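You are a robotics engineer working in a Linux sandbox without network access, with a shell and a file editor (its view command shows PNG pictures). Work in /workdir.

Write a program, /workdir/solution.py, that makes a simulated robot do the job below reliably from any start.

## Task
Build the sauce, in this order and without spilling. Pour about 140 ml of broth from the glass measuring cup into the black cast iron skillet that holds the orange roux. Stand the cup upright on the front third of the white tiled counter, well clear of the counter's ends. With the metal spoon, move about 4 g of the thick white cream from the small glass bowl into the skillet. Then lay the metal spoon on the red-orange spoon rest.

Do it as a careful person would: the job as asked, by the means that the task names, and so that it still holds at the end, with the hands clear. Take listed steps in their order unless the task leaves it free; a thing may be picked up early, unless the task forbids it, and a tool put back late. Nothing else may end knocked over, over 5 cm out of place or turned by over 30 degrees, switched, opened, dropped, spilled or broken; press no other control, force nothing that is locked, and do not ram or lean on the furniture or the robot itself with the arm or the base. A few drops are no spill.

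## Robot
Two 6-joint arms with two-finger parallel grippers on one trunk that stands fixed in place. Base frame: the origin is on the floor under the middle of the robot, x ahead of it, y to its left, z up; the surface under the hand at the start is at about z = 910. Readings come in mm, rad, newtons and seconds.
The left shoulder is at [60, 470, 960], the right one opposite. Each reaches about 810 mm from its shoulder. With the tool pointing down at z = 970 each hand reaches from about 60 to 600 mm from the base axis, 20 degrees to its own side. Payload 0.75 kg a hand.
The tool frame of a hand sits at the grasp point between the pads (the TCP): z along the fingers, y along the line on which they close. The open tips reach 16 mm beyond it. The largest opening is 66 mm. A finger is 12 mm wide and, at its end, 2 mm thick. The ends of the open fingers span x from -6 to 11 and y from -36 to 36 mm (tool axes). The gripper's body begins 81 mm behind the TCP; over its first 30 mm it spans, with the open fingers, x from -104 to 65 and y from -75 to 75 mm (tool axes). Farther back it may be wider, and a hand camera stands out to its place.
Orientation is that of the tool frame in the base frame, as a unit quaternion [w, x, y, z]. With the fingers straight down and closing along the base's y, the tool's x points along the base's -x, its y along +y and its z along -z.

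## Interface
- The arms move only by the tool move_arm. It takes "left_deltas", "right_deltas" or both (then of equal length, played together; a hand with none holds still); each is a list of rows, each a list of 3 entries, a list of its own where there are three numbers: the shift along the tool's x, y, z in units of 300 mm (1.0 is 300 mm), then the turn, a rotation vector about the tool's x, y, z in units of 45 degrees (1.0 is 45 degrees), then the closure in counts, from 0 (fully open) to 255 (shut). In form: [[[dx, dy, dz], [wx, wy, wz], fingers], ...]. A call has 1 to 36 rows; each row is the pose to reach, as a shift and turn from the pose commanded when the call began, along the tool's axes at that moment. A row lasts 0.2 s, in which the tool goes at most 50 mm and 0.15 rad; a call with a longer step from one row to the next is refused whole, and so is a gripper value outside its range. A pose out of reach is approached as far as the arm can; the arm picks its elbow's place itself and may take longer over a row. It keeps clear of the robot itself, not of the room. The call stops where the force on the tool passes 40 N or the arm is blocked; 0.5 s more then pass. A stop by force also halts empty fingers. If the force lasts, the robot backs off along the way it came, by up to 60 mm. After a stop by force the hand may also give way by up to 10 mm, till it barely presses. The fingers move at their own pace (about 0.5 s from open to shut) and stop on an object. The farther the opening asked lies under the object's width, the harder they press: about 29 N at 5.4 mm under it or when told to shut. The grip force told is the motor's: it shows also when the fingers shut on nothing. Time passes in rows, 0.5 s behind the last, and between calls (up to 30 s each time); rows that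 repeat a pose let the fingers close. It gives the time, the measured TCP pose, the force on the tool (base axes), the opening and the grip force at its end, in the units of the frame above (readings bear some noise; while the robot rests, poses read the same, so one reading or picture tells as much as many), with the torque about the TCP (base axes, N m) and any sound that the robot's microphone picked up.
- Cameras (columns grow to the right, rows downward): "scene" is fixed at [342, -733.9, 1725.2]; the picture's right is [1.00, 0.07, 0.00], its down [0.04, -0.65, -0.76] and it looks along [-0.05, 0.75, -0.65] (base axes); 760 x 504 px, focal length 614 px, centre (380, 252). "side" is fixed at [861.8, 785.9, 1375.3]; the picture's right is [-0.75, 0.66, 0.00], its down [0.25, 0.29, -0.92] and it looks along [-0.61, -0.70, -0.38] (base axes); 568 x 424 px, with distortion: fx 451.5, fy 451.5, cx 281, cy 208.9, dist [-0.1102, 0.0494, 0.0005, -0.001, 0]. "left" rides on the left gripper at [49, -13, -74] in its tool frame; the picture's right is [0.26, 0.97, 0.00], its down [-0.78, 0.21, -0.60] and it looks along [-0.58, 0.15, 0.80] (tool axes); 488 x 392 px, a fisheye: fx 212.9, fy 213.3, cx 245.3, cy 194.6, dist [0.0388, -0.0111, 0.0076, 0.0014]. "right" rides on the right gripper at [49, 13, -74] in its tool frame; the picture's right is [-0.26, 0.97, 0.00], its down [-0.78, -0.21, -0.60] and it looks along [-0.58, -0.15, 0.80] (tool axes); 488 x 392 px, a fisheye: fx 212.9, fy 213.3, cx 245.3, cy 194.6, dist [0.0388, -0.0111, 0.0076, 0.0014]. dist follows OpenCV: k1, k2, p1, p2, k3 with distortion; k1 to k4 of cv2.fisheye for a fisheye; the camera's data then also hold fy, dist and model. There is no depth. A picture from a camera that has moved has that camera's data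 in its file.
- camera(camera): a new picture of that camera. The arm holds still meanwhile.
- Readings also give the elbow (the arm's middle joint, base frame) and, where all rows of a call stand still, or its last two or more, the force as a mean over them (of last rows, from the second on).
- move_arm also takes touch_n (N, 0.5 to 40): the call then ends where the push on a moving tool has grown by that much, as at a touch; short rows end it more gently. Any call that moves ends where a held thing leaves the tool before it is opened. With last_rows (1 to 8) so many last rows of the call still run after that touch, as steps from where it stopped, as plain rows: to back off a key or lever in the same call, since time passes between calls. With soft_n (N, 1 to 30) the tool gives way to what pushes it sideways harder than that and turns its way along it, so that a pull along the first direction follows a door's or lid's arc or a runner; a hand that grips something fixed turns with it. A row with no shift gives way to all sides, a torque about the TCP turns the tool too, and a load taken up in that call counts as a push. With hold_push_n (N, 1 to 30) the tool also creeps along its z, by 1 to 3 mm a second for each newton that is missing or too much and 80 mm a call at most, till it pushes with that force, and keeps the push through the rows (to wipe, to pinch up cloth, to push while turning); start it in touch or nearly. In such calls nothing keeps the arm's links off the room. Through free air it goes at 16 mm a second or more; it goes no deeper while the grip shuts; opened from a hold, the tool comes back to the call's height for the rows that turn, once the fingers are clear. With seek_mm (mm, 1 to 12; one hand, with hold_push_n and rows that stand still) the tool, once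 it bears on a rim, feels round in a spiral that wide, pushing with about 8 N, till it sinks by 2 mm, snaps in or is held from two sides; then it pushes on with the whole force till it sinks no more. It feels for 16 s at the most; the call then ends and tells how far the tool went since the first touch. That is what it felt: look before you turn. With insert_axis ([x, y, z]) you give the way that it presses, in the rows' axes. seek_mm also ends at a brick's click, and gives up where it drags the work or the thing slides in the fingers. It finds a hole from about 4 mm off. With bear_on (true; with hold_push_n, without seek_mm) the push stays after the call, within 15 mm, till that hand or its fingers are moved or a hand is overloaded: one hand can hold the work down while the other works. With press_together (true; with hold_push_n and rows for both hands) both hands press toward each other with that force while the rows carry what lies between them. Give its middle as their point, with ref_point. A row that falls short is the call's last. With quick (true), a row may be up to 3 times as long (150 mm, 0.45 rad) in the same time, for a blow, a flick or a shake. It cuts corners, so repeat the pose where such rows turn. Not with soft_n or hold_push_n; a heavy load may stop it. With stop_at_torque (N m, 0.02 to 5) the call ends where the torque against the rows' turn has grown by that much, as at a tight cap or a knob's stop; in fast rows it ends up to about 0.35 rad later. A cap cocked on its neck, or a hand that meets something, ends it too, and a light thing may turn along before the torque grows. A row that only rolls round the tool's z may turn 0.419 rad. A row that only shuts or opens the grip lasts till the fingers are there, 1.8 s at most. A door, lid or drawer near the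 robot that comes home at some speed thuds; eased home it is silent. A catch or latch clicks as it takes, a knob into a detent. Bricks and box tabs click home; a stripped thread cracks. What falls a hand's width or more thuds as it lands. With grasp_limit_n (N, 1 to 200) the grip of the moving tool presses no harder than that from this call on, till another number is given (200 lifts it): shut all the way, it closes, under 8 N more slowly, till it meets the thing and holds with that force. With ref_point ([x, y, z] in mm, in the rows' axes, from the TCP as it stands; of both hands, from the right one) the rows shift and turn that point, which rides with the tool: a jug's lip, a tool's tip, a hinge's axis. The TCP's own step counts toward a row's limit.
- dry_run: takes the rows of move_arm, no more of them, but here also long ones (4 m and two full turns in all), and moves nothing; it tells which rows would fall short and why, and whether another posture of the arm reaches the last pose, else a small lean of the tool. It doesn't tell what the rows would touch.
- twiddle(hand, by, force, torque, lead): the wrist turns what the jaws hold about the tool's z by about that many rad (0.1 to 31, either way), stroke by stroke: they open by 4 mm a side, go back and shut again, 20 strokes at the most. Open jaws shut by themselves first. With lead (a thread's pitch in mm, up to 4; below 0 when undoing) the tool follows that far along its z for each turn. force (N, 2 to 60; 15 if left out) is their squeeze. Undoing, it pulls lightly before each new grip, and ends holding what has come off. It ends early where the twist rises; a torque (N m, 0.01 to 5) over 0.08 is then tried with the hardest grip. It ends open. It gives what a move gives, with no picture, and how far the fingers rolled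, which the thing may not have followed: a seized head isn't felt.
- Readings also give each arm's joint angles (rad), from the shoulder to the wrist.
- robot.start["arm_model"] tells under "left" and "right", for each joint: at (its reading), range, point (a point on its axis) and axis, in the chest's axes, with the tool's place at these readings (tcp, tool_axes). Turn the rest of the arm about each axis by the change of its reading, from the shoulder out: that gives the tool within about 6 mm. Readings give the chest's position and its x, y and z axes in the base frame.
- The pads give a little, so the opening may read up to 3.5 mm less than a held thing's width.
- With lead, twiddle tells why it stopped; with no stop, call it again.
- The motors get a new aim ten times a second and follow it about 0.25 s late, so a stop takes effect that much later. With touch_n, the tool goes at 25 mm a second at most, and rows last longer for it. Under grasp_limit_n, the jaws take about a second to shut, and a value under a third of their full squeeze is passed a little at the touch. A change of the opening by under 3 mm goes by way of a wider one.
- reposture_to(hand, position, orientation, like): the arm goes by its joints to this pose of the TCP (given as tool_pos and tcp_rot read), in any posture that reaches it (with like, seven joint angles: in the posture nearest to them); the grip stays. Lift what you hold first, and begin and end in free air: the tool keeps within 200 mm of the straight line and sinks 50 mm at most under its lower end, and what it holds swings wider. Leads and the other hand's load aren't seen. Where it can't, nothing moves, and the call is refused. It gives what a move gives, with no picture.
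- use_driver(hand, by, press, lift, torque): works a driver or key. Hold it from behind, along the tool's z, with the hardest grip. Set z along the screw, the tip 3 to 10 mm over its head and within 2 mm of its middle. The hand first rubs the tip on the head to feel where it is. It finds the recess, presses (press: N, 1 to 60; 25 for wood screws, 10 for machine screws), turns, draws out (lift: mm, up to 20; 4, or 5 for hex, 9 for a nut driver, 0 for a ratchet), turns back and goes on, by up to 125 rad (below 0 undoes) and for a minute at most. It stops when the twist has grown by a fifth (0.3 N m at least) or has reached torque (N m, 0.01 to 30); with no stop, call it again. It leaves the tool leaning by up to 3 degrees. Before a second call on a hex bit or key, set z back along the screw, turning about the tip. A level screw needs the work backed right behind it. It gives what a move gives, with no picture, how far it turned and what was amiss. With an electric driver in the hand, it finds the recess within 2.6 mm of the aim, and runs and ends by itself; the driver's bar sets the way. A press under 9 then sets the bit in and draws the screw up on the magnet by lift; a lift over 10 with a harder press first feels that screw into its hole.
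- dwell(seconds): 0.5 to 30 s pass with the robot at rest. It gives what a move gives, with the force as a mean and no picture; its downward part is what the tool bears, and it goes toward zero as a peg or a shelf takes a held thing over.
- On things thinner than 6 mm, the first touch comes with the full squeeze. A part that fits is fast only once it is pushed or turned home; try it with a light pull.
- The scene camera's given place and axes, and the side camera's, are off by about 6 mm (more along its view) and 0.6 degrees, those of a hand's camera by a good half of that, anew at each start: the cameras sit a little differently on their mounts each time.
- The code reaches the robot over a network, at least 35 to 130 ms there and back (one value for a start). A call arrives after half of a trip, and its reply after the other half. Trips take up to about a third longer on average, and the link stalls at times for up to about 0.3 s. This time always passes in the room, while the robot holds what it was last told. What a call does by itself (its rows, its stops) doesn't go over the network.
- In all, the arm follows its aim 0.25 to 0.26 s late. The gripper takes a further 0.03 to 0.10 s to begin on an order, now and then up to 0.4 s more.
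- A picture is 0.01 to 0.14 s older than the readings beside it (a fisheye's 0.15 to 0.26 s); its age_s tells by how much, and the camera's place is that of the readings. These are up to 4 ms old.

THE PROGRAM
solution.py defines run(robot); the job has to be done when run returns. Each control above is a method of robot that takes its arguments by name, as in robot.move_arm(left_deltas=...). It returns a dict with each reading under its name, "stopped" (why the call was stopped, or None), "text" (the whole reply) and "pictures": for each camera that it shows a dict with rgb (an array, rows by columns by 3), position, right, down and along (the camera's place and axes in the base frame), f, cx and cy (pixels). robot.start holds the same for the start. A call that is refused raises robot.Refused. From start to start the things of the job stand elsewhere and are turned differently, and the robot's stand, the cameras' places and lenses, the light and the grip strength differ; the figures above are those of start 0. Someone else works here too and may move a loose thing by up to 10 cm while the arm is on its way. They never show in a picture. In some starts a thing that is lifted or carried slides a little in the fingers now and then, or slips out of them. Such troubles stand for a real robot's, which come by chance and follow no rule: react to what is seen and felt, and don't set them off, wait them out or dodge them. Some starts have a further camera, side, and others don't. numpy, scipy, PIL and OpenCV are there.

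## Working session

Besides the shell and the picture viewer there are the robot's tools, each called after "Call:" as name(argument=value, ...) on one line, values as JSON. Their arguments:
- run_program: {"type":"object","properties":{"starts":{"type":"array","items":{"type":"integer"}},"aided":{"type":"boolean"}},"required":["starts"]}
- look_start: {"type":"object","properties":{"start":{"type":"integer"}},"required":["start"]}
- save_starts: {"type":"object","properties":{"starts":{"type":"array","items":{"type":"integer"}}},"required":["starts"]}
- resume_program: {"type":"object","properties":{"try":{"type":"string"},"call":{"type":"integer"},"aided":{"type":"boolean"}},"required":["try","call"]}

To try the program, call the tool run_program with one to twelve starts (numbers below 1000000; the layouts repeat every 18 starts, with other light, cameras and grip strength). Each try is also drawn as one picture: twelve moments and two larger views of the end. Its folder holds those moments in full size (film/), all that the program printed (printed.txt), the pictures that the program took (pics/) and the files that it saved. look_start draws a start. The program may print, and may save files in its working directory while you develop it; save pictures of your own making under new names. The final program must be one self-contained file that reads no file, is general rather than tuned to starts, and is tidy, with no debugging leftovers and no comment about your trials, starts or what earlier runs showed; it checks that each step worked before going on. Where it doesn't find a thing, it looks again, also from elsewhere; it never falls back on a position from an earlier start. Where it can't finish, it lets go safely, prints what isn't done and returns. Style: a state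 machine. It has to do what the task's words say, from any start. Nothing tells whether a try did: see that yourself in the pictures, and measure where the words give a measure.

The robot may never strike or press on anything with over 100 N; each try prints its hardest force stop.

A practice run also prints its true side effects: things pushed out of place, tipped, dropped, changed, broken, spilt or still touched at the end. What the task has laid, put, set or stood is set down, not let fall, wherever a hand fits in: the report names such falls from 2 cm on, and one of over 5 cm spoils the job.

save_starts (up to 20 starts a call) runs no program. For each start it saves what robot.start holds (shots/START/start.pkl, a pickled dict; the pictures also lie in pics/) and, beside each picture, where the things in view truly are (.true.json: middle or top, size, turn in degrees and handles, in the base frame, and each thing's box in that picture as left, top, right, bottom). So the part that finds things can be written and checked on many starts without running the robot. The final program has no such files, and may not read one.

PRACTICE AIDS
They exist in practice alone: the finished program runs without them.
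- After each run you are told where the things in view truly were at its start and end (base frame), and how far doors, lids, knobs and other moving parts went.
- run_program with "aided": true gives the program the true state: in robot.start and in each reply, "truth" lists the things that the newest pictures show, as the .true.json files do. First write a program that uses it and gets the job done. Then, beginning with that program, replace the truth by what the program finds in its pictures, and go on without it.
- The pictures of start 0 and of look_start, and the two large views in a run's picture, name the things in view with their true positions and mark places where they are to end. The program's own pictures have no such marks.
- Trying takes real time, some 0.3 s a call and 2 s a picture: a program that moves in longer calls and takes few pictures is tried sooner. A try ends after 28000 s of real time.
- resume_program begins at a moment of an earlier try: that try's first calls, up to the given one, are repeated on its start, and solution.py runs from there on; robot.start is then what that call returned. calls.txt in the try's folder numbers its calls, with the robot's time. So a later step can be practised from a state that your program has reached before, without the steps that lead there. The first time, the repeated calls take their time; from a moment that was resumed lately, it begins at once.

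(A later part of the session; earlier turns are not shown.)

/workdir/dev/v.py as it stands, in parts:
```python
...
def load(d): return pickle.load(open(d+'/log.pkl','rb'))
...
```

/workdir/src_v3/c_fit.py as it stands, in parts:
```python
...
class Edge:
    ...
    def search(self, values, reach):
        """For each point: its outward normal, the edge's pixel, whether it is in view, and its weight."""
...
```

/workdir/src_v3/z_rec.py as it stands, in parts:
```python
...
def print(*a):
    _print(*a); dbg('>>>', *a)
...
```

View /workdir/runs/045_start204/film.png

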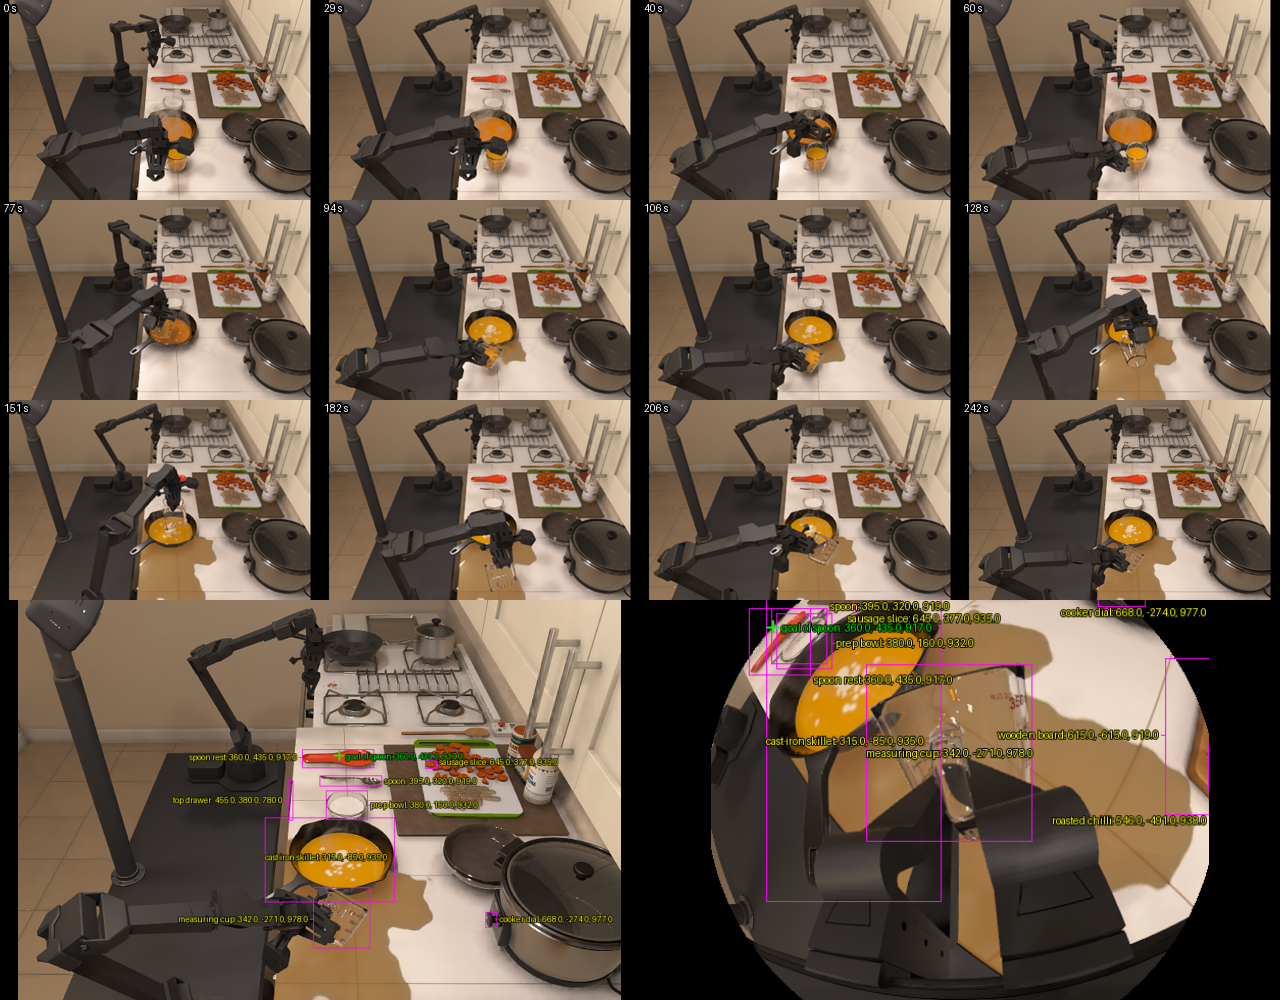

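```bash
cd /workdir; cat > dev/mont.py <<'EOF'
import sys,cv2,numpy as np
out=sys.argv[1]; cols=int(sys.argv[2]); sc=float(sys.argv[3]); ims=[]
for f in sys.argv[4:]:
    im=cv2.imread(f); im=cv2.resize(im,None,fx=sc,fy=sc,interpolation=cv2.INTER_AREA if sc<1 else cv2.INTER_CUBIC)
    cv2.putText(im,f.split('/')[-1],(5,18),0,0.55,(0,255,255),1); ims.append(im)
h=max(i.shape[0] for i in ims); w=max(i.shape[1] for i in ims)
rows=-(-len(ims)//cols); M=np.zeros((rows*h,cols*w,3),np.uint8)
for k,i in enumerate(ims): M[k//cols*h:k//cols*h+i.shape[0],k%cols*w:k%cols*w+i.shape[1]]=i
cv2.imwrite(out,M)
EOF
cd runs/045_start204/pics; python ../../../dev/mont.py /workdir/dev/m1.png 3 1.0 048_right.png 051_right.png 057_right.png 062_right.png 066_right.png 069_right.png 076_right.png 081_right.png 085_right.png; cat 062_right.json | head -40; ls ../film ../
```

```text
{"position": [338.4, -119.2, 1149.7], "right": [0.8147, -0.5781, 0.0444], "down": [-0.4828, -0.634, 0.6042], "along": [-0.3211, -0.5137, -0.7956], "f": 212.9, "cx": 245.3, "cy": 194.6, "fy": 213.3, "dist": [0.0388, -0.0111, 0.0076, 0.0014], "model": "fisheye", "age_s": 0.216}../:
calls.txt
film
film.png
pics
printed.txt
solution.py

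../film:
00_0s.png
01_29s.png
02_40s.png
03_60s.png
04_77s.png
05_94s.png
06_106s.png
07_128s.png
08_151s.png
09_182s.png
10_206s.png
11_242s.png
```

View /workdir/dev/m1.png

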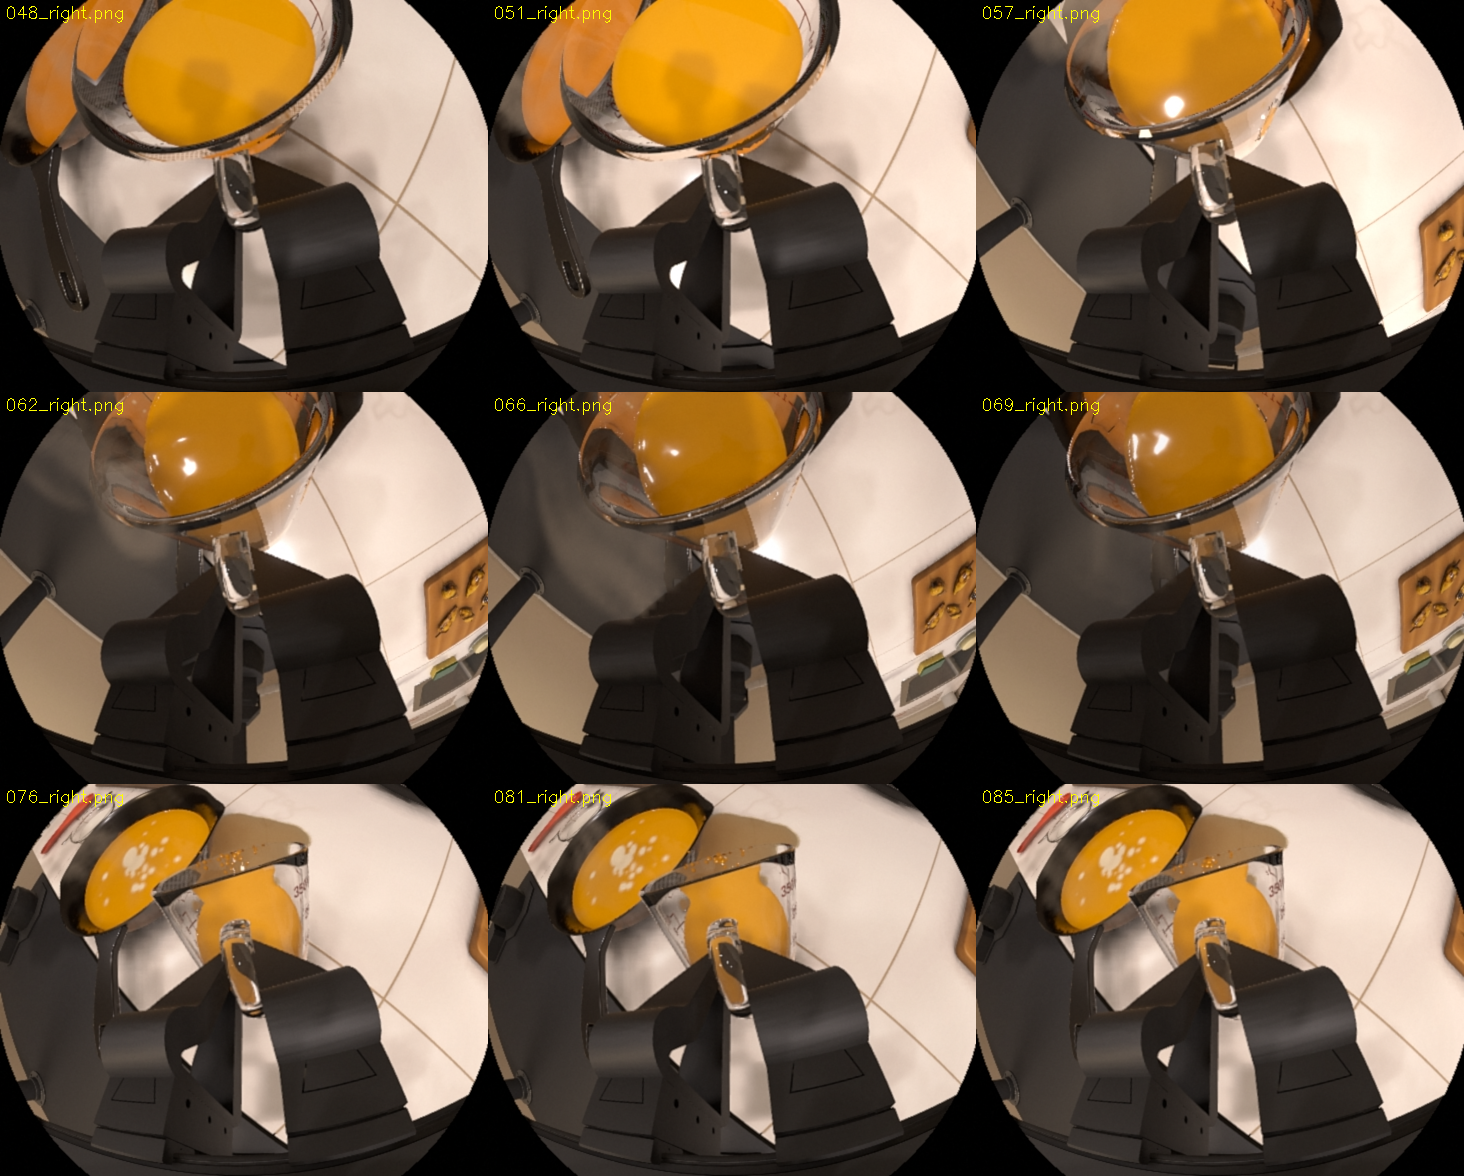

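```bash
cd /workdir; ls runs | tr '\n' ' '; echo; cat dev/d.sh; grep -l "slipped\|left the tool\|askew" runs/*/printed.txt runs/*/debug.txt 2>/dev/null
```

```text
002_start0 003_start7 004_start7 005_start7 006_start7 007_start7 008_start7 009_start7 010_start7 011_start7 012_start7 013_start7 014_start7 015_start7 016_start7 017_start7 018_start7 019_start7 020_start7 021_start7 022_start7 023_start0 023_start16 023_start2 023_start8 024_start1 024_start12 024_start16 024_start4 024_start5 024_start9 025_start1 025_start12 025_start16 025_start4 026_start1 026_start12 026_start16 026_start4 026_start5 026_start9 027_start9 028_start9 029_start12 030_start12 031_start1 031_start12 031_start16 031_start3 031_start5 031_start9 032_start3 033_start16 034_start16 035_start10 035_start11 035_start13 035_start14 035_start15 035_start17 035_start18 035_start20 035_start22 035_start25 035_start27 035_start6 036_start10 036_start14 036_start19 036_start21 036_start22 036_start23 036_start26 036_start30 037_start10 037_start14 037_start16 037_start18 037_start22 037_start25 037_start27 038_start10 038_start14 038_start16 038_start18 038_start22 038_start25 038_start27 039_start10 039_start12 039_start14 039_start15 039_start18 039_start2 039_start21 039_start22 039_start25 039_start26 039_start27 039_start30 040_start10 040_start14 040_start2 040_start21 040_start22 040_start26 040_start30 041_start100 041_start101 041_start102 041_start103 041_start104 041_start105 041_start106 041_start22 042_start100 042_start101 042_start102 042_start104 042_start105 042_start106 042_start14 042_start2 043_start101 043_start20 043_start22 043_start3 044_start10 044_start19 044_start20 044_start21 044_start22 044_start23 044_start30 045_start200 045_start201 045_start202 045_start203 045_start204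 045_start205 
#!/bin/sh
# d.sh RUN START [regex]
grep -v 'survey\|rise' /workdir/runs/$(printf %03d $1)_start$2/debug.txt | sed 's/ q \[[^]]*\]//; s/rot \[[^]]*\]//; s/\.0\b//g; s/  */ /g' | grep -E "${3:-.}" | cut -c1-200
runs/025_start1/printed.txt
runs/026_start16/printed.txt
runs/031_start3/printed.txt
runs/035_start11/printed.txt
runs/035_start14/printed.txt
runs/035_start20/printed.txt
runs/037_start16/printed.txt
runs/037_start27/printed.txt
runs/025_start1/debug.txt
runs/026_start16/debug.txt
runs/031_start3/debug.txt
runs/035_start11/debug.txt
runs/035_start14/debug.txt
runs/035_start20/debug.txt
runs/037_start16/debug.txt
runs/037_start27/debug.txt
runs/038_start14/debug.txt
runs/038_start18/debug.txt
runs/038_start22/debug.txt
```

```bash
cd /workdir; for r in "31 3" "35 20" "35 11" "35 14" "37 16" "37 27"; do echo "== $r"; set -- $r; head -3 runs/0$1_start$2/printed.txt | cut -c1-200; done; dev/d.sh 31 3 | sed -n 1,200p | grep -n -A28 "take_cup" | tail -60
```

```text
== 31 3
pour: the right arm was stopped (stopped in row 1 (right hand): the held thing left the tool; the commanded pose is now the measured one)
survey: the measuring cup is not seen
survey: the measuring cup is not seen
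== 35 20
pour: the right arm was stopped (stopped in row 10 (right hand): the held thing left the tool; the commanded pose is now the measured one)
survey: the skillet is not seen
survey: the skillet is not seen
== 35 11
pour: the right arm was stopped (stopped in row 11 (right hand): the held thing left the tool; the commanded pose is now the measured one)
survey: the measuring cup is not seen
survey: the skillet is not seen
== 35 14
137 ml of broth are poured, and the cup stands upright.
4.1 g of cream are in the skillet.
lay_spoon: the left arm was stopped (stopped in row 3 (left hand): the held thing left the tool; the commanded pose is now the measured one)
== 37 16
RES 3.0 6 115 4.3/10/-6 4.0/9/-6 4.0/9/-5 4.0/9/-5 4.0/9/-5 4.0/9/-5 4.0/9/-6 4.0/9/-5 4.0/9/-5 4.0/9/-5 4.0/10/-5 4.0/9/-5 4.0/10/-5 4.0/10/-5
RES 3.0 14 115 3.2/6/-6 3.2/7/-5 3.2/6/-7 3.2/6/-6 3.2/6/-6 3.2/6/-6 3.2/6/-6 3.2/6/-5 3.2/6/-6 3.2/6/-6 3.2/6/-6 3.2/6/-6 3.2/7/-6 3.2/6/-6
T 6.5 6 115 the left arm was stopped (stopped in row 6 (left hand): the held thing left the tool; the commanded pose is now the measured one) 5.8/2/-8
== 37 27
RES 3.0 6 125 5.1/12/-9 5.1/11/-8 5.1/11/-10 5.1/12/-9 5.1/6/-8 5.1/7/-8 5.1/6/-8 5.1/4/-9 5.1/3/-8 5.1/3/-9 5.1/3/-8 5.1/3/-9 5.1/3/-9 5.1/3/-9
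RES 3.0 6 115 5.1/1/-9 5.1/1/-9 5.1/1/-9 5.1/1/-9 5.1/1/-8 5.1/1/-8 4.1/4/-8 4.1/5/-8 4.1/6/-8 4.1/6/-8 4.1/7/-9 3.7/5/-8 3.7/4/-8 3.7/5/-8
RES 3.0 14 115 3.1/1/-9 3.1/2/-9 3.1/1/-9 3.1/1/-9 3.1/1/-9 3.1/1/-9 3.1/1/-9 3.1/1/-9 3.1/1/-8 3.1/1/-8 3.1/2/-9 3.1/1/-9 3.1/1/-9 3.1/2/-9
9: #33 t=57.8 w4 r take_cup aim [ 360.3 -330.6 1045.2] err [-1.2 -0.5 0.8] F [12.1, 4.3, 3.6] w 66 ([420, -260, 959], -135, 0, 910)
10: [pic 15 call 34 right take_cup] ([420, -260, 959], -135, 0, 910)
11-before 0.62 [-3.43 -4.27 1.8 ] 0
12: #35 t=59.3 w2 r take_cup aim [ 376.7 -315.1 1005.6] err [0.6 0.5 1.7] F [-0.6, -1.5, 7.2] w 32 ([420, -260, 959], -135, 0, 910)
13: [pic 16 call 36 right take_cup] ([420, -260, 959], -135, 0, 910)
14-before 0.55 [-0.02 1.06 -0.76] 0
15: #37 t=62.1 w4 r take_cup aim [ 402.2 -288.7 963.4] err [-0.2 -1.5 -1. ] F [-11.7, -6.7, -0.4] w 32 ([420, -260, 959], -135, 0, 910)
16: #38 t=63.9 w8 r take_cup aim [ 402.2 -288.7 963.4] err [ 0.4 -1.1 -0.7] F [-8, -4.1, 1.2] w 4.8 ([424, -258, 959], -135, 0, 910)
17: [pic 17 call 39 right take_cup] ([424, -258, 959], -135, 0, 910)
18-held 0.78 [-46.36 0.15 40.49] 73.61
19: #40 t=65.9 w4 r take_cup.carry_cup aim [ 402.1 -288.8 990.7] err [ -2.2 -2.1 -15.4] F [2.8, 1, -17.4] w 4.8 ([420, -260, 969], -135, 3, 917)
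20: [pic 18 call 41 right take_cup.watch_cup] ([420, -259, 969], -135, 3, 917)
21-watch 0.65 4.8 [-46.1 0.09 40.39] 3.3 0.85 73.65 73.49
22: #42 t=67.8 w12 r take_cup.carry_cup aim [ 402.2 -288.7 1040.5] err [ 2.2 -1.2 7.4] F [2.5, 2.1, -7.8] w 0 ([414, -345, 960], -60, 83, 880)
23-setback 55
24- # 43 ['stopped in row 1 (right hand): the held thing left the tool; the commanded pose is now the measured one']
25->>> pour: the right arm was stopped (stopped in row 1 (right hand): the held thing left the tool; the commanded pose is now the measured one)
26- #44 t=70 w7 r let_go.put_cup_down aim [ 404.3 -289.6 1048.4] err [-0.1 0.2 -0.3] F [2.5, 1.9, 2.7] w 32 ([443, -396, 945], -59, 83, 864)
27- #45 t=71.5 w7 r let_go.put_cup_down aim [ 383.1 -310. 1088.8] err [-1. -0.1 2.2] F [2.9, 3, -7.6] w 32 ([443, -396, 945], -59, 83, 864)
28->>> find_cup: looking again on the right has not helped
29->>> find_cup: looking again on the right has not helped
30->>> find_cup: looking again on the right has not helped
31->>> find_cup: looking again on the right has not helped
32->>> Not done: the broth is not poured; the cup is not stood at the front of the counter; the cream is not in the skillet; the spoon is not on its rest.
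33->>> wall 1073 began 18:35:26
```

```bash
cd /workdir; dev/d.sh 35 20 | head -70; echo; cat runs/032_start3/debug.txt | cut -c1-220 | head -60; ls runs/032_start3
```

```text
 #27 t=46.2 w6 r check_pan aim [ 284.2 -32.3 1090.5] err [-1.4 -1.8 -2.6] F [1.7, 0.4, 5.7] w 66 ([370, -160, 959], -135, 0, 910)
 #28 t=50.2 w7 l check_pan aim [ 261.3 163.7 1112.2] err [-5.5 -2.4 0.9] F [1.6, -0.6, 8.4] w 66 ([340, 390, 919], -90, 0, 910)
 [pic 12 call 29 right check_pan] ([370, -160, 959], -135, 0, 910)
 [pic 13 call 30 left check_pan] ([340, 390, 919], -90, 0, 910)
pan [356.79 60.35 914.76] [360.24 55.28 911.99]
 #31 t=52.8 w2 r check_cup aim [ 352.8 -166.4 1078.2] err [ 2.4 1.8 -2.2] F [1.7, 3.8, -5.8] w 66 ([370, -160, 959], -135, 0, 910)
 [pic 14 call 32 right check_cup] ([370, -160, 959], -135, 0, 910)
standing [ 379.63 -147.25 914.03] 44.38 73.52 0
 #33 t=60.5 w8 r take_cup aim [ 294.7 -225.4 1147.2] err [-2.3 -0.3 2.4] F [5.8, 5.8, 5.1] w 66 ([370, -160, 959], -135, 0, 910)
 #34 t=62.3 w5 r take_cup aim [ 294.7 -225.4 1047.2] err [ 1.1 -0.7 -1.5] F [-1, 0.1, 6.8] w 66 ([370, -160, 959], -135, 0, 910)
 #35 t=63.4 w1 r take_cup aim [ 294.7 -225.4 1047.2] err [ 0.6 -1. 0.4] F [7.9, 7.5, 3.9] w 66 ([370, -160, 959], -135, 0, 910)
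 [pic 15 call 36 right take_cup] ([370, -160, 959], -135, 0, 910)
before 0.54 [ 1.3 -2.02 0.56] -4
 #37 t=65.2 w2 r take_cup aim [ 317.3 -209.3 1006.3] err [ 1.8 -2.2 1.6] F [-1.4, 2.3, 6.2] w 32 ([370, -160, 959], -135, 0, 910)
 #38 t=66.2 w1 r take_cup aim [ 317.3 -209.3 1006.3] err [0.5 0.4 0.5] F [2.2, -1.2, 6.1] w 32 ([370, -160, 959], -135, 0, 910)
 [pic 16 call 39 right take_cup] ([370, -160, 959], -135, 0, 910)
before 0.57 [-0.71 -1.49 -0.33] -4
 #40 t=69.3 w4 r take_cup aim [ 343.6 -187.1 964.6] err [-1.5 1.7 1. ] F [-9.3, -6.5, 1.6] w 32.2 ([372, -160, 959], -135, 0, 910)
 #41 t=71.1 w13 r take_cup aim [ 343.6 -187.1 964.6] err [0.1 1.9 0.7] F [-9.5, -7.2, -0.6] w 4.4 ([375, -158, 959], -140, 0, 910)
 [pic 17 call 42 right take_cup] ([375, -158, 959], -140, 0, 910)
held 0.8 [-46.31 0.65 41.32] 73.49
 #43 t=73.3 w5 r take_cup.carry_cup aim [ 343.5 -187.2 991.6] err [ -1.9 -0.9 -13.5] F [1, 2, -17.1] w 4.4 ([373, -161, 970], -140, 2, 918)
 [pic 18 call 44 right take_cup.watch_cup] ([373, -161, 970], -140, 2, 918)
watch 0.77 4.4 [-46.1 0.53 41.71] 3.17 0.97 73.52 73.38
 #45 t=75.4 w4 r take_cup.carry_cup aim [ 343.6 -187.2 1041.8] err [-3. 1. -4.] F [3.2, 2.1, -15.9] w 4.4 ([373, -159, 1031], -140, 0, 982)
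setback 65
 # 46 ['stopped in row 10 (right hand): the held thing left the tool; the commanded pose is now the measured one']
>>> pour: the right arm was stopped (stopped in row 10 (right hand): the held thing left the tool; the commanded pose is now the measured one)
 #47 t=80.5 w72 r let_go.put_cup_down aim [ 248.8 -84.1 1044.1] err [ 0.2 -0.4 0. ] F [-0.1, -2.5, -2.3] w 32 ([322, -272, 945], -66, 83, 864)
 #48 t=82.2 w30 r let_go.put_cup_down aim [ 228.9 -105.5 1084.7] err [-1.4 -3.2 18. ] F [1.9, 0.8, -7.9] w 32 ([322, -272, 945], -66, 83, 864)
>>> find_cup: looking again on the right has not helped
>>> find_cup: looking again on the right has not helped
>>> find_cup: looking again on the right has not helped
>>> find_cup: looking again on the right has not helped
>>> Not done: the broth is not poured; the cup is not stood at the front of the counter; the cream is not in the skillet; the spoon is not on its rest.
>>> wall 1733 began 19:51:43

>>> snapshot 65.9 66.0
   #1 t=66.8 w1 r experiment aim [ 402.2 -288.7  996.5] err [-0.1 -2.5 -4.2] rot [-0.4  0.6 -0. ] F [3.2, 2.1, -13.7] w 4.8 q [ 0.37 -0.2   2.13  0.37  0.68  2.51] ([423.0, -260.0, 988.0], -136.0, 1, 939.0)
>>> 66.8 [ 402.1 -291.2  992.3] 4.8 23.0 [423.0, -260.0, 988.0] -136.0 1 [939.0, 1038.0]
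   #2 t=67.6 w1 r experiment aim [ 402.2 -288.8 1002.5] err [ 0.2 -2.3 -3.8] rot [-0.1  0.4 -0.1] F [3.3, 0.1, -15.8] w 4.8 q [ 0.37 -0.21  2.12  0.36  0.7   2.52] ([424.0, -260.0, 995.0], -136.0, 0, 946.0)
>>> 67.6 [ 402.4 -291.1  998.7] 4.8 22.6 [424.0, -260.0, 995.0] -136.0 0 [946.0, 1044.0]
   #3 t=68.4 w4 r experiment aim [ 402.2 -288.8 1008.5] err [-0.4 -2.  -4.8] rot [-0.1  0.5 -0.1] F [4.7, 1.3, -17.2] w 4.8 q [ 0.37 -0.21  2.1   0.35  0.72  2.53] ([423.0, -259.0, 1000.0], -136.0, 1, 950.0)
>>> 68.4 [ 401.8 -290.8 1003.7] 4.8 23.2 [423.0, -259.0, 1000.0] -136.0 1 [950.0, 1050.0]
   #4 t=69.2 w1 r experiment aim [ 402.2 -288.8 1014.5] err [-0.2 -1.2 -4.8] rot [-0.1  0.6 -0.1] F [5.3, 0.7, -18.1] w 4.8 q [ 0.37 -0.22  2.09  0.34  0.74  2.54] ([423.0, -259.0, 1006.0], -136.0, 1, 956.0)
>>> 69.2 [ 401.9 -290.  1009.7] 4.8 23.1 [423.0, -259.0, 1006.0] -136.0 1 [956.0, 1056.0]
   #5 t=70.0 w3 r experiment aim [ 402.2 -288.8 1020.5] err [-0.1 -0.3 -0.3] rot [ 0.2 -0.2 -0.2] F [9.1, 1.8, -11.4] w 6.8 q [ 0.37 -0.23  2.07  0.34  0.76  2.55] ([420.0, -260.0, 983.0], -136.0, 30, 908.0)
>>> 70.0 [ 402.1 -289.1 1020.2] 6.8 4.1 [420.0, -260.0, 983.0] -136.0 30 [908.0, 1057.0]
   #6 t=70.8 w16 r experiment aim [ 402.2 -288.8 1026.5] err [-0.8 -0.6 -1.2] rot [-0.1 -0.1 -0.1] F [3.3, 1.8, -14.7] w 7.1 q [ 0.37 -0.23  2.06  0.33  0.77  2.56] ([410.0, -270.0, 977.0], -136.0, 43, 898.0)
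>>> 70.8 [ 401.3 -289.4 1025.3] 7.1 23.0 [410.0, -270.0, 977.0] -136.0 43 [898.0, 1057.0]
   #7 t=71.5 w12 r experiment aim [ 402.2 -288.8 1032.5] err [-0.3 -0.5 -2.9] rot [-0.1  0.   0.1] F [4.4, 2.1, -14.9] w 7.1 q [ 0.37 -0.24  2.04  0.32  0.79  2.57] ([410.0, -270.0, 981.0], -136.0, 44, 902.0)
>>> 71.5 [ 401.9 -289.3 1029.6] 7.1 22.8 [410.0, -270.0, 981.0] -136.0 44 [902.0, 1061.0]
   #8 t=72.3 w10 r experiment aim [ 402.2 -288.8 1038.5] err [-1.1 -0.9 -2.8] rot [-0.1  0.  -0.1] F [4.9, 1.4, -14.9] w 7.1 q [ 0.37 -0.24  2.02  0.32  0.81  2.58] ([409.0, -271.0, 987.0], -136.0, 44, 908.0)
>>> 72.3 [ 401.1 -289.7 1035.7] 7.1 22.7 [409.0, -271.0, 987.0] -136.0 44 [908.0, 1067.0]
   #9 t=73.1 w10 r experiment aim [ 402.2 -288.8 1044.5] err [-0.7 -0.6 -2.4] rot [-0.   0.1 -0.1] F [4.1, 2.1, -14.8] w 7.1 q [ 0.37 -0.24  2.01  0.31  0.83  2.59] ([410.0, -270.0, 994.0], -136.0, 44, 914.0)
>>> 73.1 [ 401.4 -289.4 1042.1] 7.1 22.7 [410.0, -270.0, 994.0] -136.0 44 [914.0, 1073.0]
   #10 t=73.9 w20 r experiment aim [ 402.2 -288.8 1050.5] err [-0.6 -0.7 -3. ] rot [-0.1  0.1 -0.3] F [3.9, 0.4, -15.5] w 7.1 q [ 0.37 -0.25  1.99  0.31  0.85  2.6 ] ([410.0, -271.0, 999.0], -136.0, 44, 919.0)
>>> 73.9 [ 401.6 -289.4 1047.5] 7.1 22.9 [410.0, -271.0, 999.0] -136.0 44 [919.0, 1079.0]
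   #11 t=74.7 w10 r experiment aim [ 402.2 -288.8 1056.5] err [-0.1 -0.3 -2.8] rot [-0.1  0.  -0.2] F [4.8, 1.5, -14.3] w 7.1 q [ 0.37 -0.25  1.97  0.3   0.87  2.6 ] ([410.0, -270.0, 1005.0], -136.0, 44, 926.0)
>>> 74.7 [ 402.1 -289.1 1053.7] 7.1 23.0 [410.0, -270.0, 1005.0] -136.0 44 [926.0, 1085.0]
>>> 75.5 [ 402.1 -289.1 1054.2] 7.1 23.2 [410.0, -270.0, 1006.0] -136.0 44 [926.0, 1086.0]
>>> 76.3 [ 402.  -289.2 1054.7] 7.1 23.6 [410.0, -270.0, 1006.0] -136.0 44 [927.0, 1086.0]
>>> 77.1 [ 401.1 -289.5 1054.8] 7.1 23.3 [409.0, -271.0, 1006.0] -136.0 45 [927.0, 1086.0]
>>> 77.9 [ 401.2 -289.5 1055.3] 7.1 22.2 [409.0, -270.0, 1007.0] -136.0 44 [927.0, 1086.0]
>>> wall 125 began 18:58:29
cal.pkl
calls.txt
debug.txt
film
film.png
log.pkl
pics
printed.txt
solution.py
start.pkl
```

```bash
cd /workdir; ls dev pics | head -120; python - <<'EOF'
import cv2,glob
print(cv2.imread('runs/045_start204/film/09_182s.png').shape)
EOF
cat shots/0/*side*.true.json 2>/dev/null | head -30; ls shots | head -30
```

```text
dev:
__pycache__
arm3.py
cal.py
crop.py
cup.png
cupm.py
cupm2.py
cupm3.py
d.sh
des.py
drops.pkl
ed.py
fake.py
fake2.py
fing.py
lib.py
list.py
m1.png
m2.png
manh.py
mont.py
multi.py
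pics.py
rect.py
scenes0.png
scenes1.png
scenes2.png
snap.py
snaps
sp.py
t1.py
t10.py
t11.py
t12.py
t13.py
t14.py
t15.py
t16.py
t17.py
t18.py
t19.py
t2.py
t20.py
t21.py
t22.py
t23.py
t24.py
t25.py
t26.py
t27.py
t28.py
t29.py
t3.py
t30.py
t31.py
t32.py
t33.py
t34.py
t35.py
t36.py
t37.py
t38.py
t39.py
t4.py
t40.py
t41.py
t42.py
t43.py
t44.py
t45.py
t46.py
t47.py
t5.py
t50.py
t51.py
t52.py
t53.py
t54.py
t55.py
t56.py
t57.py
t6.py
t7.py
t8.py
t9.py
v.py

pics:
(400, 640, 3)
0
1
10
11
12
13
14
15
16
17
2
3
4
5
6
7
8
9
```

```bash
cd /workdir; python - <<'EOF'
import cv2,glob,json,numpy as np
fs=sorted(glob.glob('shots/*/pics/*side*.true.json'))+sorted(glob.glob('shots/*/pics/*scene*.true.json'))
print(len(fs))
tiles=[]
for f in fs:
    t=json.load(open(f))
    t=t if isinstance(t,list) else t.get('things',t)
    for x in t:
        if x['name']=='measuring cup':
            if not tiles: print(x)
            l,tp,r,b=[int(v) for v in x['box']]
            im=cv2.imread(f.replace('.true.json','.png'))
            cx,cy=(l+r)//2,(tp+b)//2
            c=im[max(0,cy-45):cy+45,max(0,cx-45):cx+45]
            if c.shape[:2]==(90,90): tiles.append(cv2.resize(c,(270,270),interpolation=cv2.INTER_CUBIC))
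tiles=tiles[:20]
while len(tiles)%5: tiles.append(tiles[0]*0)
cv2.imwrite('dev/m1.png',np.vstack([np.hstack(tiles[i:i+5]) for i in range(0,len(tiles),5)]))
EOF
```

```text
36
{'name': 'measuring cup', 'centre': [370.0, -210.0, 959.0], 'size': [128.0, 99.0, 97.0], 'yaw': -135.0, 'tilt': 0, 'foot_top_z': [910.0, 1007.0], 'handles': [[329.0, -251.0, 965.0]], 'box': [145, 176, 185, 223]}
```

View /workdir/dev/cup.png

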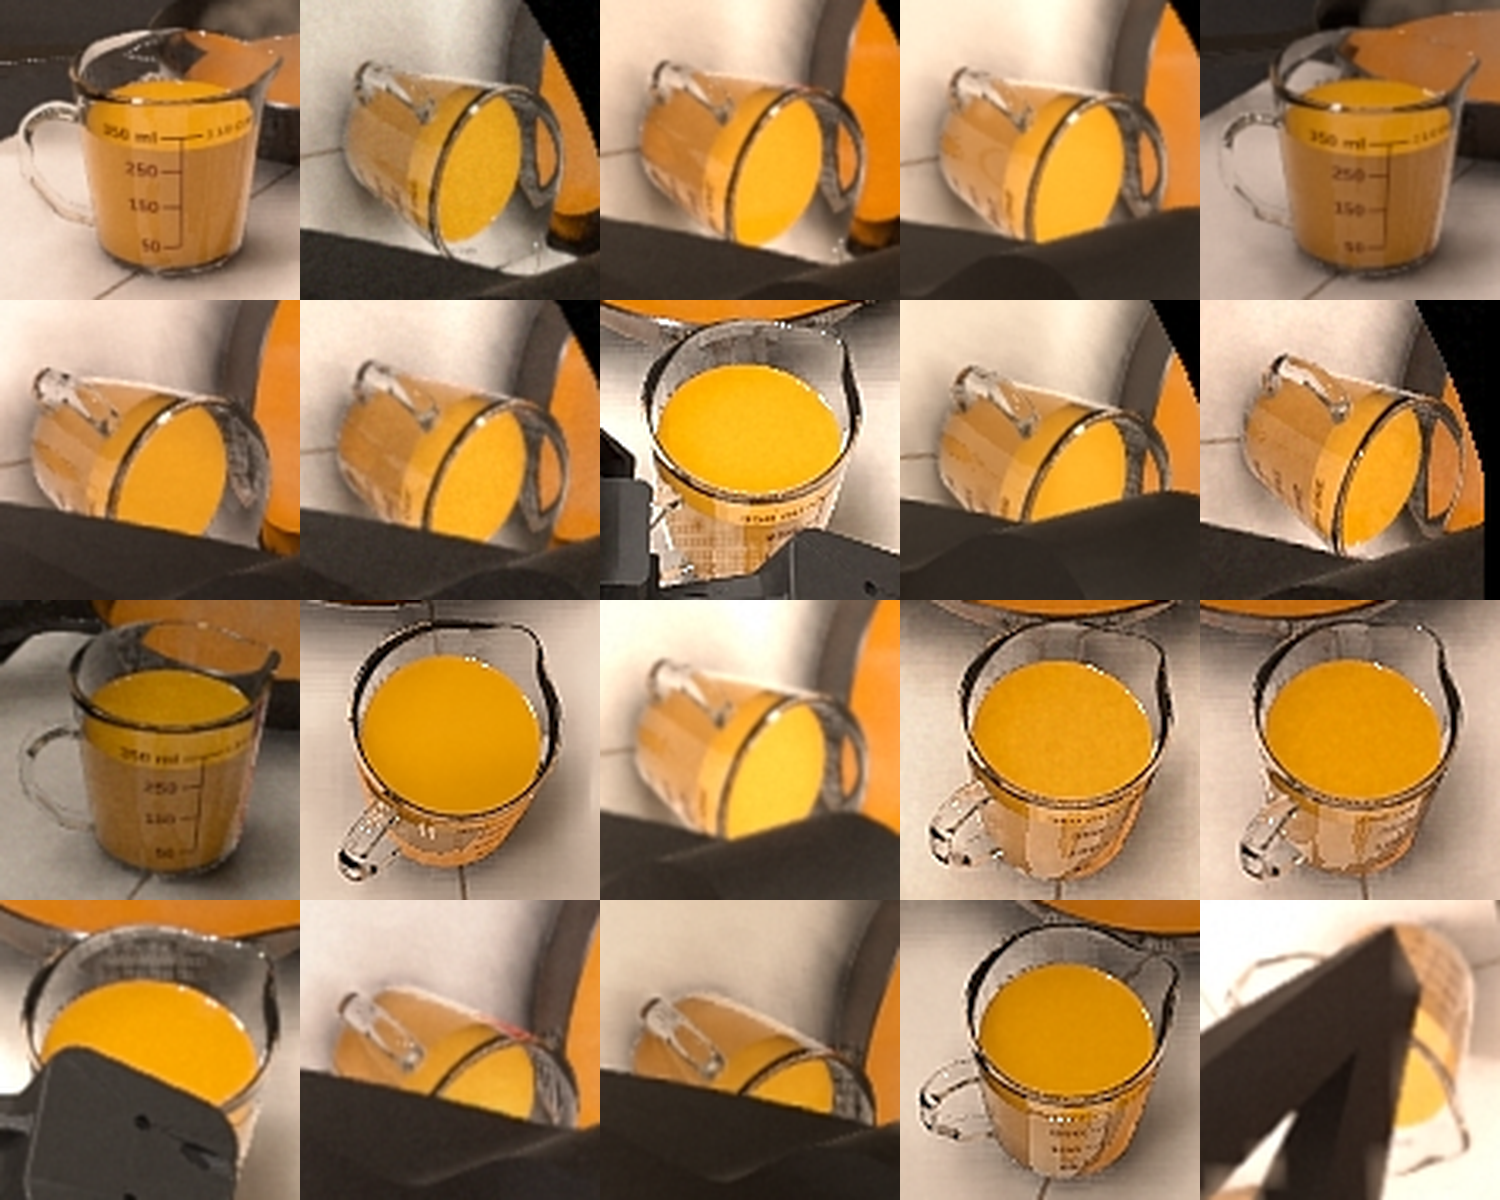

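```bash
cd /workdir; cat > dev/t60.py <<'EOF'
import pickle,glob,sys,numpy as np
for f in sorted(glob.glob('runs/0[34]*/log.pkl')):
    try: L=pickle.load(open(f,'rb'))
    except Exception as e: continue
    out=[]
    for side in ('right','left'):
        rows=[(e['n'],e['r']['time'],e['r'][side+'_width'],e['r'][side+'_gripper_force'],e['tag'].split('.')[0]) for e in L if side+'_width' in e['r']]
        held=[r for r in rows if 1<r[2]<9 ]
        if not held: continue
        med=np.median([r[3] for r in held])
        low=[r for r in held if r[3]<0.85*med]
        out.append(f"{side[0]} n={len(held)} F={med:.0f} w={min(r[2] for r in held)}..{max(r[2] for r in held)} low={[(r[0],r[2],r[3],r[4]) for r in low[:5]]}")
    print(f.split('/')[1],' | '.join(out),flush=True)
    del L
EOF
python dev/t60.py 2>&1 | cut -c1-260
```

```text
030_start12 l n=47 F=23 w=5.9..5.9 low=[]
031_start1 r n=13 F=33 w=4.3..4.3 low=[] | l n=18 F=33 w=5.3..5.9 low=[]
031_start12 r n=13 F=23 w=4.6..4.6 low=[] | l n=31 F=23 w=5.6..5.6 low=[]
031_start16 r n=13 F=31 w=4.3..4.3 low=[] | l n=25 F=31 w=5.4..5.8 low=[]
031_start3 r n=2 F=23 w=4.8..4.8 low=[]
031_start5 r n=13 F=33 w=4.4..4.6 low=[] | l n=37 F=33 w=5.8..6.0 low=[]
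031_start9 r n=12 F=33 w=4.2..4.2 low=[]
032_start3 r n=15 F=23 w=4.8..7.1 low=[(5, 6.8, 4.1, 'experiment')]
033_start16 l n=32 F=31 w=5.4..5.8 low=[]
034_start16 l n=40 F=31 w=5.4..5.8 low=[]
035_start10 r n=12 F=23 w=4.5..4.8 low=[] | l n=79 F=23 w=3.6..5.9 low=[]
035_start11 r n=26 F=33 w=4.1..4.6 low=[]
035_start13 r n=13 F=33 w=4.3..4.4 low=[] | l n=51 F=33 w=5.8..5.9 low=[]
035_start14 r n=13 F=28 w=4.4..4.4 low=[] | l n=41 F=28 w=2.9..5.8 low=[]
035_start15 r n=13 F=22 w=4.5..4.5 low=[] | l n=43 F=22 w=5.8..6.1 low=[]
035_start17 r n=13 F=33 w=4.2..4.4 low=[] | l n=23 F=33 w=5.7..5.9 low=[]
035_start18 r n=13 F=25 w=4.4..4.4 low=[] | l n=26 F=25 w=4.8..5.9 low=[]
035_start20 r n=3 F=33 w=4.4..4.4 low=[]
035_start22 r n=13 F=27 w=4.3..4.6 low=[] | l n=87 F=27 w=5.2..6.1 low=[]
035_start25 r n=13 F=33 w=4.4..4.4 low=[] | l n=31 F=33 w=4.4..5.6 low=[]
035_start27 r n=13 F=33 w=4.4..4.4 low=[] | l n=25 F=33 w=5.4..5.8 low=[]
035_start6 r n=13 F=33 w=4.3..4.3 low=[] | l n=28 F=33 w=5.6..5.9 low=[]
036_start10 r n=13 F=23 w=4.5..4.5 low=[] | l n=35 F=23 w=3.4..4.8 low=[]
036_start14 r n=24 F=28 w=4.4..4.8 low=[] | l n=27 F=28 w=3.7..5.3 low=[]
036_start19 r n=12 F=33 w=4.4..4.4 low=[] | l n=23 F=33 w=5.5..5.7 low=[]
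036_start21 r n=12 F=21 w=4.5..4.5 low=[]
036_start22 r n=13 F=27 w=4.3..4.6 low=[] | l n=20 F=27 w=3.8..3.8 low=[]
036_start23 r n=13 F=26 w=4.3..4.6 low=[] | l n=20 F=26 w=4.1..4.6 low=[]
036_start26 r n=12 F=22 w=4.3..4.5 low=[] | l n=85 F=22 w=4.1..5.5 low=[]
036_start30 r n=13 F=33 w=4.4..4.7 low=[] | l n=57 F=33 w=1.3..5.7 low=[]
037_start10 
037_start14 l n=6 F=28 w=3.2..5.3 low=[]
037_start16 l n=49 F=31 w=3.2..5.8 low=[]
037_start18 l n=31 F=25 w=3.4..4.6 low=[]
037_start22 l n=37 F=27 w=1.2..5.8 low=[]
037_start25 l n=5 F=33 w=3.2..4.0 low=[]
037_start27 l n=49 F=33 w=3.1..5.4 low=[]
038_start10 l n=56 F=23 w=3.1..3.4 low=[]
038_start14 l n=43 F=28 w=3.1..5.3 low=[]
038_start16 l n=56 F=31 w=2.9..5.0 low=[]
038_start18 l n=34 F=25 w=2.5..4.8 low=[]
038_start22 l n=20 F=27 w=2.6..4.9 low=[]
038_start25 l n=55 F=33 w=3.2..5.2 low=[]
038_start27 l n=42 F=33 w=3.1..4.8 low=[]
039_start10 r n=11 F=23 w=4.5..4.5 low=[]
039_start12 r n=11 F=23 w=4.6..4.6 low=[]
039_start14 r n=38 F=28 w=4.4..6.6 low=[]
039_start15 r n=11 F=22 w=4.5..4.5 low=[]
039_start18 r n=11 F=25 w=4.4..4.6 low=[]
039_start2 r n=11 F=30 w=4.3..4.3 low=[]
039_start21 r n=11 F=21 w=4.5..4.5 low=[]
039_start22 r n=67 F=27 w=4.3..5.2 low=[]
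039_start25 r n=11 F=33 w=4.4..4.8 low=[]
039_start26 r n=11 F=22 w=4.3..4.3 low=[]
039_start27 r n=13 F=33 w=4.4..5.1 low=[]
039_start30 r n=11 F=33 w=4.4..4.4 low=[]
040_start10 r n=16 F=23 w=4.5..4.8 low=[] | l n=20 F=23 w=3.1..4.8 low=[]
040_start14 r n=16 F=28 w=4.4..4.6 low=[] | l n=27 F=28 w=3.1..3.2 low=[]
040_start2 r n=15 F=30 w=4.3..4.3 low=[] | l n=22 F=30 w=3.2..3.4 low=[]
040_start21 r n=13 F=21 w=4.5..4.8 low=[] | l n=20 F=21 w=3.4..3.4 low=[]
040_start22 r n=15 F=27 w=4.6..4.6 low=[] | l n=1 F=27 w=5.2..5.2 low=[]
040_start26 r n=15 F=22 w=4.3..4.5 low=[] | l n=24 F=22 w=3.2..4.9 low=[]
040_start30 r n=13 F=33 w=4.4..4.7 low=[] | l n=21 F=33 w=3.1..4.7 low=[]
041_start100 r n=15 F=26 w=4.3..5.0 low=[] | l n=19 F=26 w=3.3..3.3 low=[]
041_start101 r n=15 F=33 w=4.2..4.3 low=[] | l n=23 F=33 w=3.0..3.2 low=[]
041_start102 r n=15 F=33 w=4.4..4.4 low=[] | l n=21 F=33 w=3.2..4.6 low=[]
041_start103 r n=15 F=24 w=4.5..4.5 low=[] | l n=20 F=24 w=3.2..3.4 low=[]
041_start104 r n=15 F=32 w=4.3..4.3 low=[] | l n=31 F=32 w=3.1..4.6 low=[]
041_start105 r n=16 F=27 w=4.3..4.7 low=[] | l n=18 F=27 w=3.2..4.7 low=[]
041_start106 r n=15 F=32 w=4.6..4.6 low=[] | l n=27 F=32 w=3.4..3.4 low=[]
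041_start22 r n=15 F=27 w=4.3..4.3 low=[] | l n=23 F=27 w=2.9..3.2 low=[]
042_start100 l n=20 F=26 w=3.3..3.3 low=[]
042_start101 l n=6 F=33 w=3.0..3.0 low=[]
042_start102 l n=17 F=33 w=3.0..3.2 low=[]
042_start104 l n=19 F=32 w=3.1..4.6 low=[]
042_start105 l n=12 F=27 w=3.2..3.2 low=[]
042_start106 l n=19 F=32 w=3.0..4.6 low=[]
042_start14 l n=16 F=28 w=3.2..4.8 low=[]
042_start2 l n=17 F=30 w=3.4..4.9 low=[]
043_start101 l n=39 F=33 w=2.2..4.6 low=[]
043_start20 l n=25 F=33 w=3.2..4.8 low=[]
043_start22 l n=37 F=27 w=1.7..4.6 low=[]
043_start3 l n=17 F=23 w=3.1..3.4 low=[]
044_start10 l n=22 F=23 w=3.1..3.4 low=[]
044_start19 l n=19 F=33 w=3.1..4.7 low=[]
044_start20 l n=19 F=33 w=3.2..3.2 low=[]
044_start21 l n=28 F=21 w=3.1..3.4 low=[]
044_start22 l n=18 F=27 w=3.2..4.9 low=[]
044_start23 l n=18 F=26 w=3.2..4.6 low=[]
044_start30 l n=20 F=33 w=3.1..4.4 low=[]
```

```bash
cd /workdir; for f in runs/03[1569]*/debug.txt runs/04[01]*/debug.txt; do echo -n "$(echo $f | cut -d/ -f2): "; grep -E "^(watch|held)" $f | python3 -c "
import sys,re
o=[]
for l in sys.stdin:
    m=re.search(r'\[([^\]]*)\]',l); v=[float(x) for x in m.group(1).split()]; o.append('%.0f/%.0f'%(v[0],v[2]))
print(' '.join(o[:14]))"; done; dev/d.sh 35 11 | grep -B14 -A3 "left the tool" | head -40
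```

```text
031_start1: -46/38 -46/38 -46/38 -45/39 -45/39 -45/39 -46/37
031_start12: -46/37 -46/38 -45/37 -45/37 -46/36 -46/36 -46/35
031_start16: -46/41 -46/42 -46/42 -46/42 -46/42 -45/43 -46/42
031_start3: -46/40 -46/40
031_start5: -47/41 -47/41 -46/41 -46/41 -46/41 -46/41 -46/40
031_start9: -46/36 -45/36 -45/36 -44/38 -43/38 -48/32
035_start10: -46/41 -46/41 -46/41 -46/41 -45/42 -44/41
035_start11: -46/40 -46/40 -46/41 -44/37 -44/37 -44/37 -44/37 -45/36 -45/36 -44/37 -44/37 -43/37 -46/38 -46/38
035_start13: -46/41 -46/41 -46/41 -45/39 -45/39 -45/39 -45/38
035_start14: -46/39 -46/39 -44/37 -45/38 -45/37 -45/37 -45/38
035_start15: -47/40 -47/40 -46/38 -46/38 -46/38 -44/40 -45/40
035_start17: -46/40 -46/40 -46/40 -46/40 -46/40 -46/40 -46/40
035_start18: -46/39 -47/38 -47/38 -47/38 -47/38 -47/37 -46/38
035_start20: -46/41 -46/42
035_start22: -46/40 -46/40 -46/40 -45/41 -45/41 -45/41 -46/41
035_start25: -46/40 -46/40 -46/40 -46/40 -46/39 -46/39 -46/41
035_start27: -47/40 -47/40 -46/40 -46/41 -46/41 -46/41 -46/41
035_start6: -46/40 -46/40 -46/40 -46/39 -46/39 -46/38 -46/38
036_start10: -46/41 -46/41 -46/41 -46/40 -46/40 -46/40 -46/40
036_start14: -46/39 -46/39 -42/38 -42/38 -42/38 -42/38 -43/37 -46/39 -46/39 -46/39 -46/39 -46/39
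036_start19: -46/40 -46/40 -46/40 -45/38 -45/38 -45/38
036_start21: -46/39 -46/39 -46/39 -46/38 -46/38 -46/38
036_start22: -46/41 -46/41 -46/41 -45/41 -45/42 -45/42 -46/41
036_start23: -46/40 -46/40 -46/40 -46/40 -46/40 -46/39 -46/39
036_start26: -46/37 -46/37 -46/37 -46/36 -46/36 -46/36
036_start30: -46/38 -46/38 -43/38 -43/38 -43/38 -43/38 -45/37
039_start10: -46/40 -46/40 -46/40 -47/40
039_start12: -46/40 -46/40 -46/40 -46/40
039_start14: -46/40 -46/40 -44/39 -44/39 -44/39 -44/38
039_start15: -46/40 -47/40 -45/37 -45/37
039_start18: -46/39 -46/39 -46/39 -47/39
039_start2: -46/38 -46/38 -44/37 -44/37
039_start21: -46/39 -46/39 -46/39 -47/39
039_start22: -46/40 -46/41 -44/41 -44/42 -45/41 -45/41 -44/42 -44/41 -44/42
039_start25: -46/40 -46/40 -46/40 -46/40
039_start26: -46/36 -46/36 -46/36 -46/35
039_start27: -46/39 -46/40 -41/39 -42/39 -40/52
039_start30: -46/39 -46/39 -46/39 -46/39
040_start10: -46/40 -46/40 -45/40 -45/40 -45/40 -45/40 -45/40 -45/39
040_start14: -46/40 -46/40 -43/39 -43/39 -43/39 -43/39 -43/39 -44/39
040_start2: -46/39 -46/39 -46/39 -45/38 -45/37 -45/37 -45/37
040_start21: -46/39 -46/40 -47/39 -47/39 -46/40
040_start22: -46/43 -46/43 -46/43 -46/43 -46/43 -46/42 -46/43
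040_start26: -46/37 -46/37 -46/37 -46/37 -46/37 -46/37 -46/37
040_start30: -46/38 -46/38 -46/39 -44/39 -45/39
041_start100: -46/40 -46/40 -46/40 -46/40 -46/41 -46/41 -45/42
041_start101: -46/38 -46/38 -46/38 -46/39 -45/39 -45/39 -45/38
041_start102: -46/41 -47/41 -46/41 -47/40 -47/40 -46/39 -46/39
041_start103: -46/41 -46/41 -46/41 -46/41 -46/40 -46/40 -46/40
041_start104: -46/40 -46/40 -45/38 -45/38 -44/40 -44/40 -44/39
041_start105: -46/40 -46/41 -45/42 -45/41 -45/41 -45/40 -45/40 -45/39
041_start106: -47/41 -47/41 -47/42 -46/40 -46/40 -46/40 -46/39
041_start22: -46/39 -46/39 -46/40 -46/40 -46/40 -46/40 -46/40
watch 0 9.6 [-45.94 -0.17 38.09] 45.27 0.17 48.8 48.8
tilted 44.93 45.08 48.8 126.58
 #113 t=180.8 w9 r pour.tip_cup aim [ 228.3 -70.4 1082.8] err [-0.3 0.1 0.2] F [-10.2, -22, -12.4] w 9.6 ([248, -90, 1008], 176, 78, 923)
 [pic 42 call 114 right pour.watch_cup] ([248, -90, 1008], 176, 78, 923)
watch 0 9.6 [-45.76 -0.14 38.23] 45.76 0.04 48.8 48.8
tilted 46.05 45.7 48.8 126.58
 #115 t=182.8 w7 r pour.tip_cup aim [ 228.9 -69.7 1083.4] err [-0.1 -0.5 0.2] F [-11, -22.5, -14] w 9.6 ([248, -90, 1008], 176, 78, 923)
 [pic 43 call 116 right pour.watch_cup] ([248, -90, 1008], 176, 78, 923)
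watch 0 9.6 [-45.79 -0.35 38.25] 47.05 0.09 47.28 47.28
tilted 47.17 46.94 47.28 133.76
 #117 t=184.7 w14 r pour.tip_cup aim [ 229.3 -69.3 1083.6] err [-0.6 0.7 1.4] F [-9.5, -22, -12.3] w 9.6 ([247, -88, 1010], 177, 79, 926)
 [pic 44 call 118 right pour.watch_cup] ([247, -88, 1010], 177, 79, 926)
watch 0.02 9.6 [-46.02 -0.54 38.08] 47.74 0.21 46.28 46.07
tilted 47.69 47.51 46.28 138.4
 # 119 ['stopped in row 11 (right hand): the held thing left the tool; the commanded pose is now the measured one']
>>> pour: the right arm was stopped (stopped in row 11 (right hand): the held thing left the tool; the commanded pose is now the measured one)
 #120 t=190.5 w8 r let_go.put_cup_down aim [ 217.7 -78.6 1066.8] err [0.1 0.1 0.2] F [-0.1, -2.1, -1.6] w 31.9 ([281, -108, 964], 146, 83, 878)
 #121 t=192.1 w5 r let_go.put_cup_down aim [ 213.5 -83.7 1116.3] err [-2. 1.4 2.8] F [-5, -14.6, -10.6] w 31.9 ([281, -108, 964], 146, 83, 878)
>>> find_cup: looking again on the right has not helped
```

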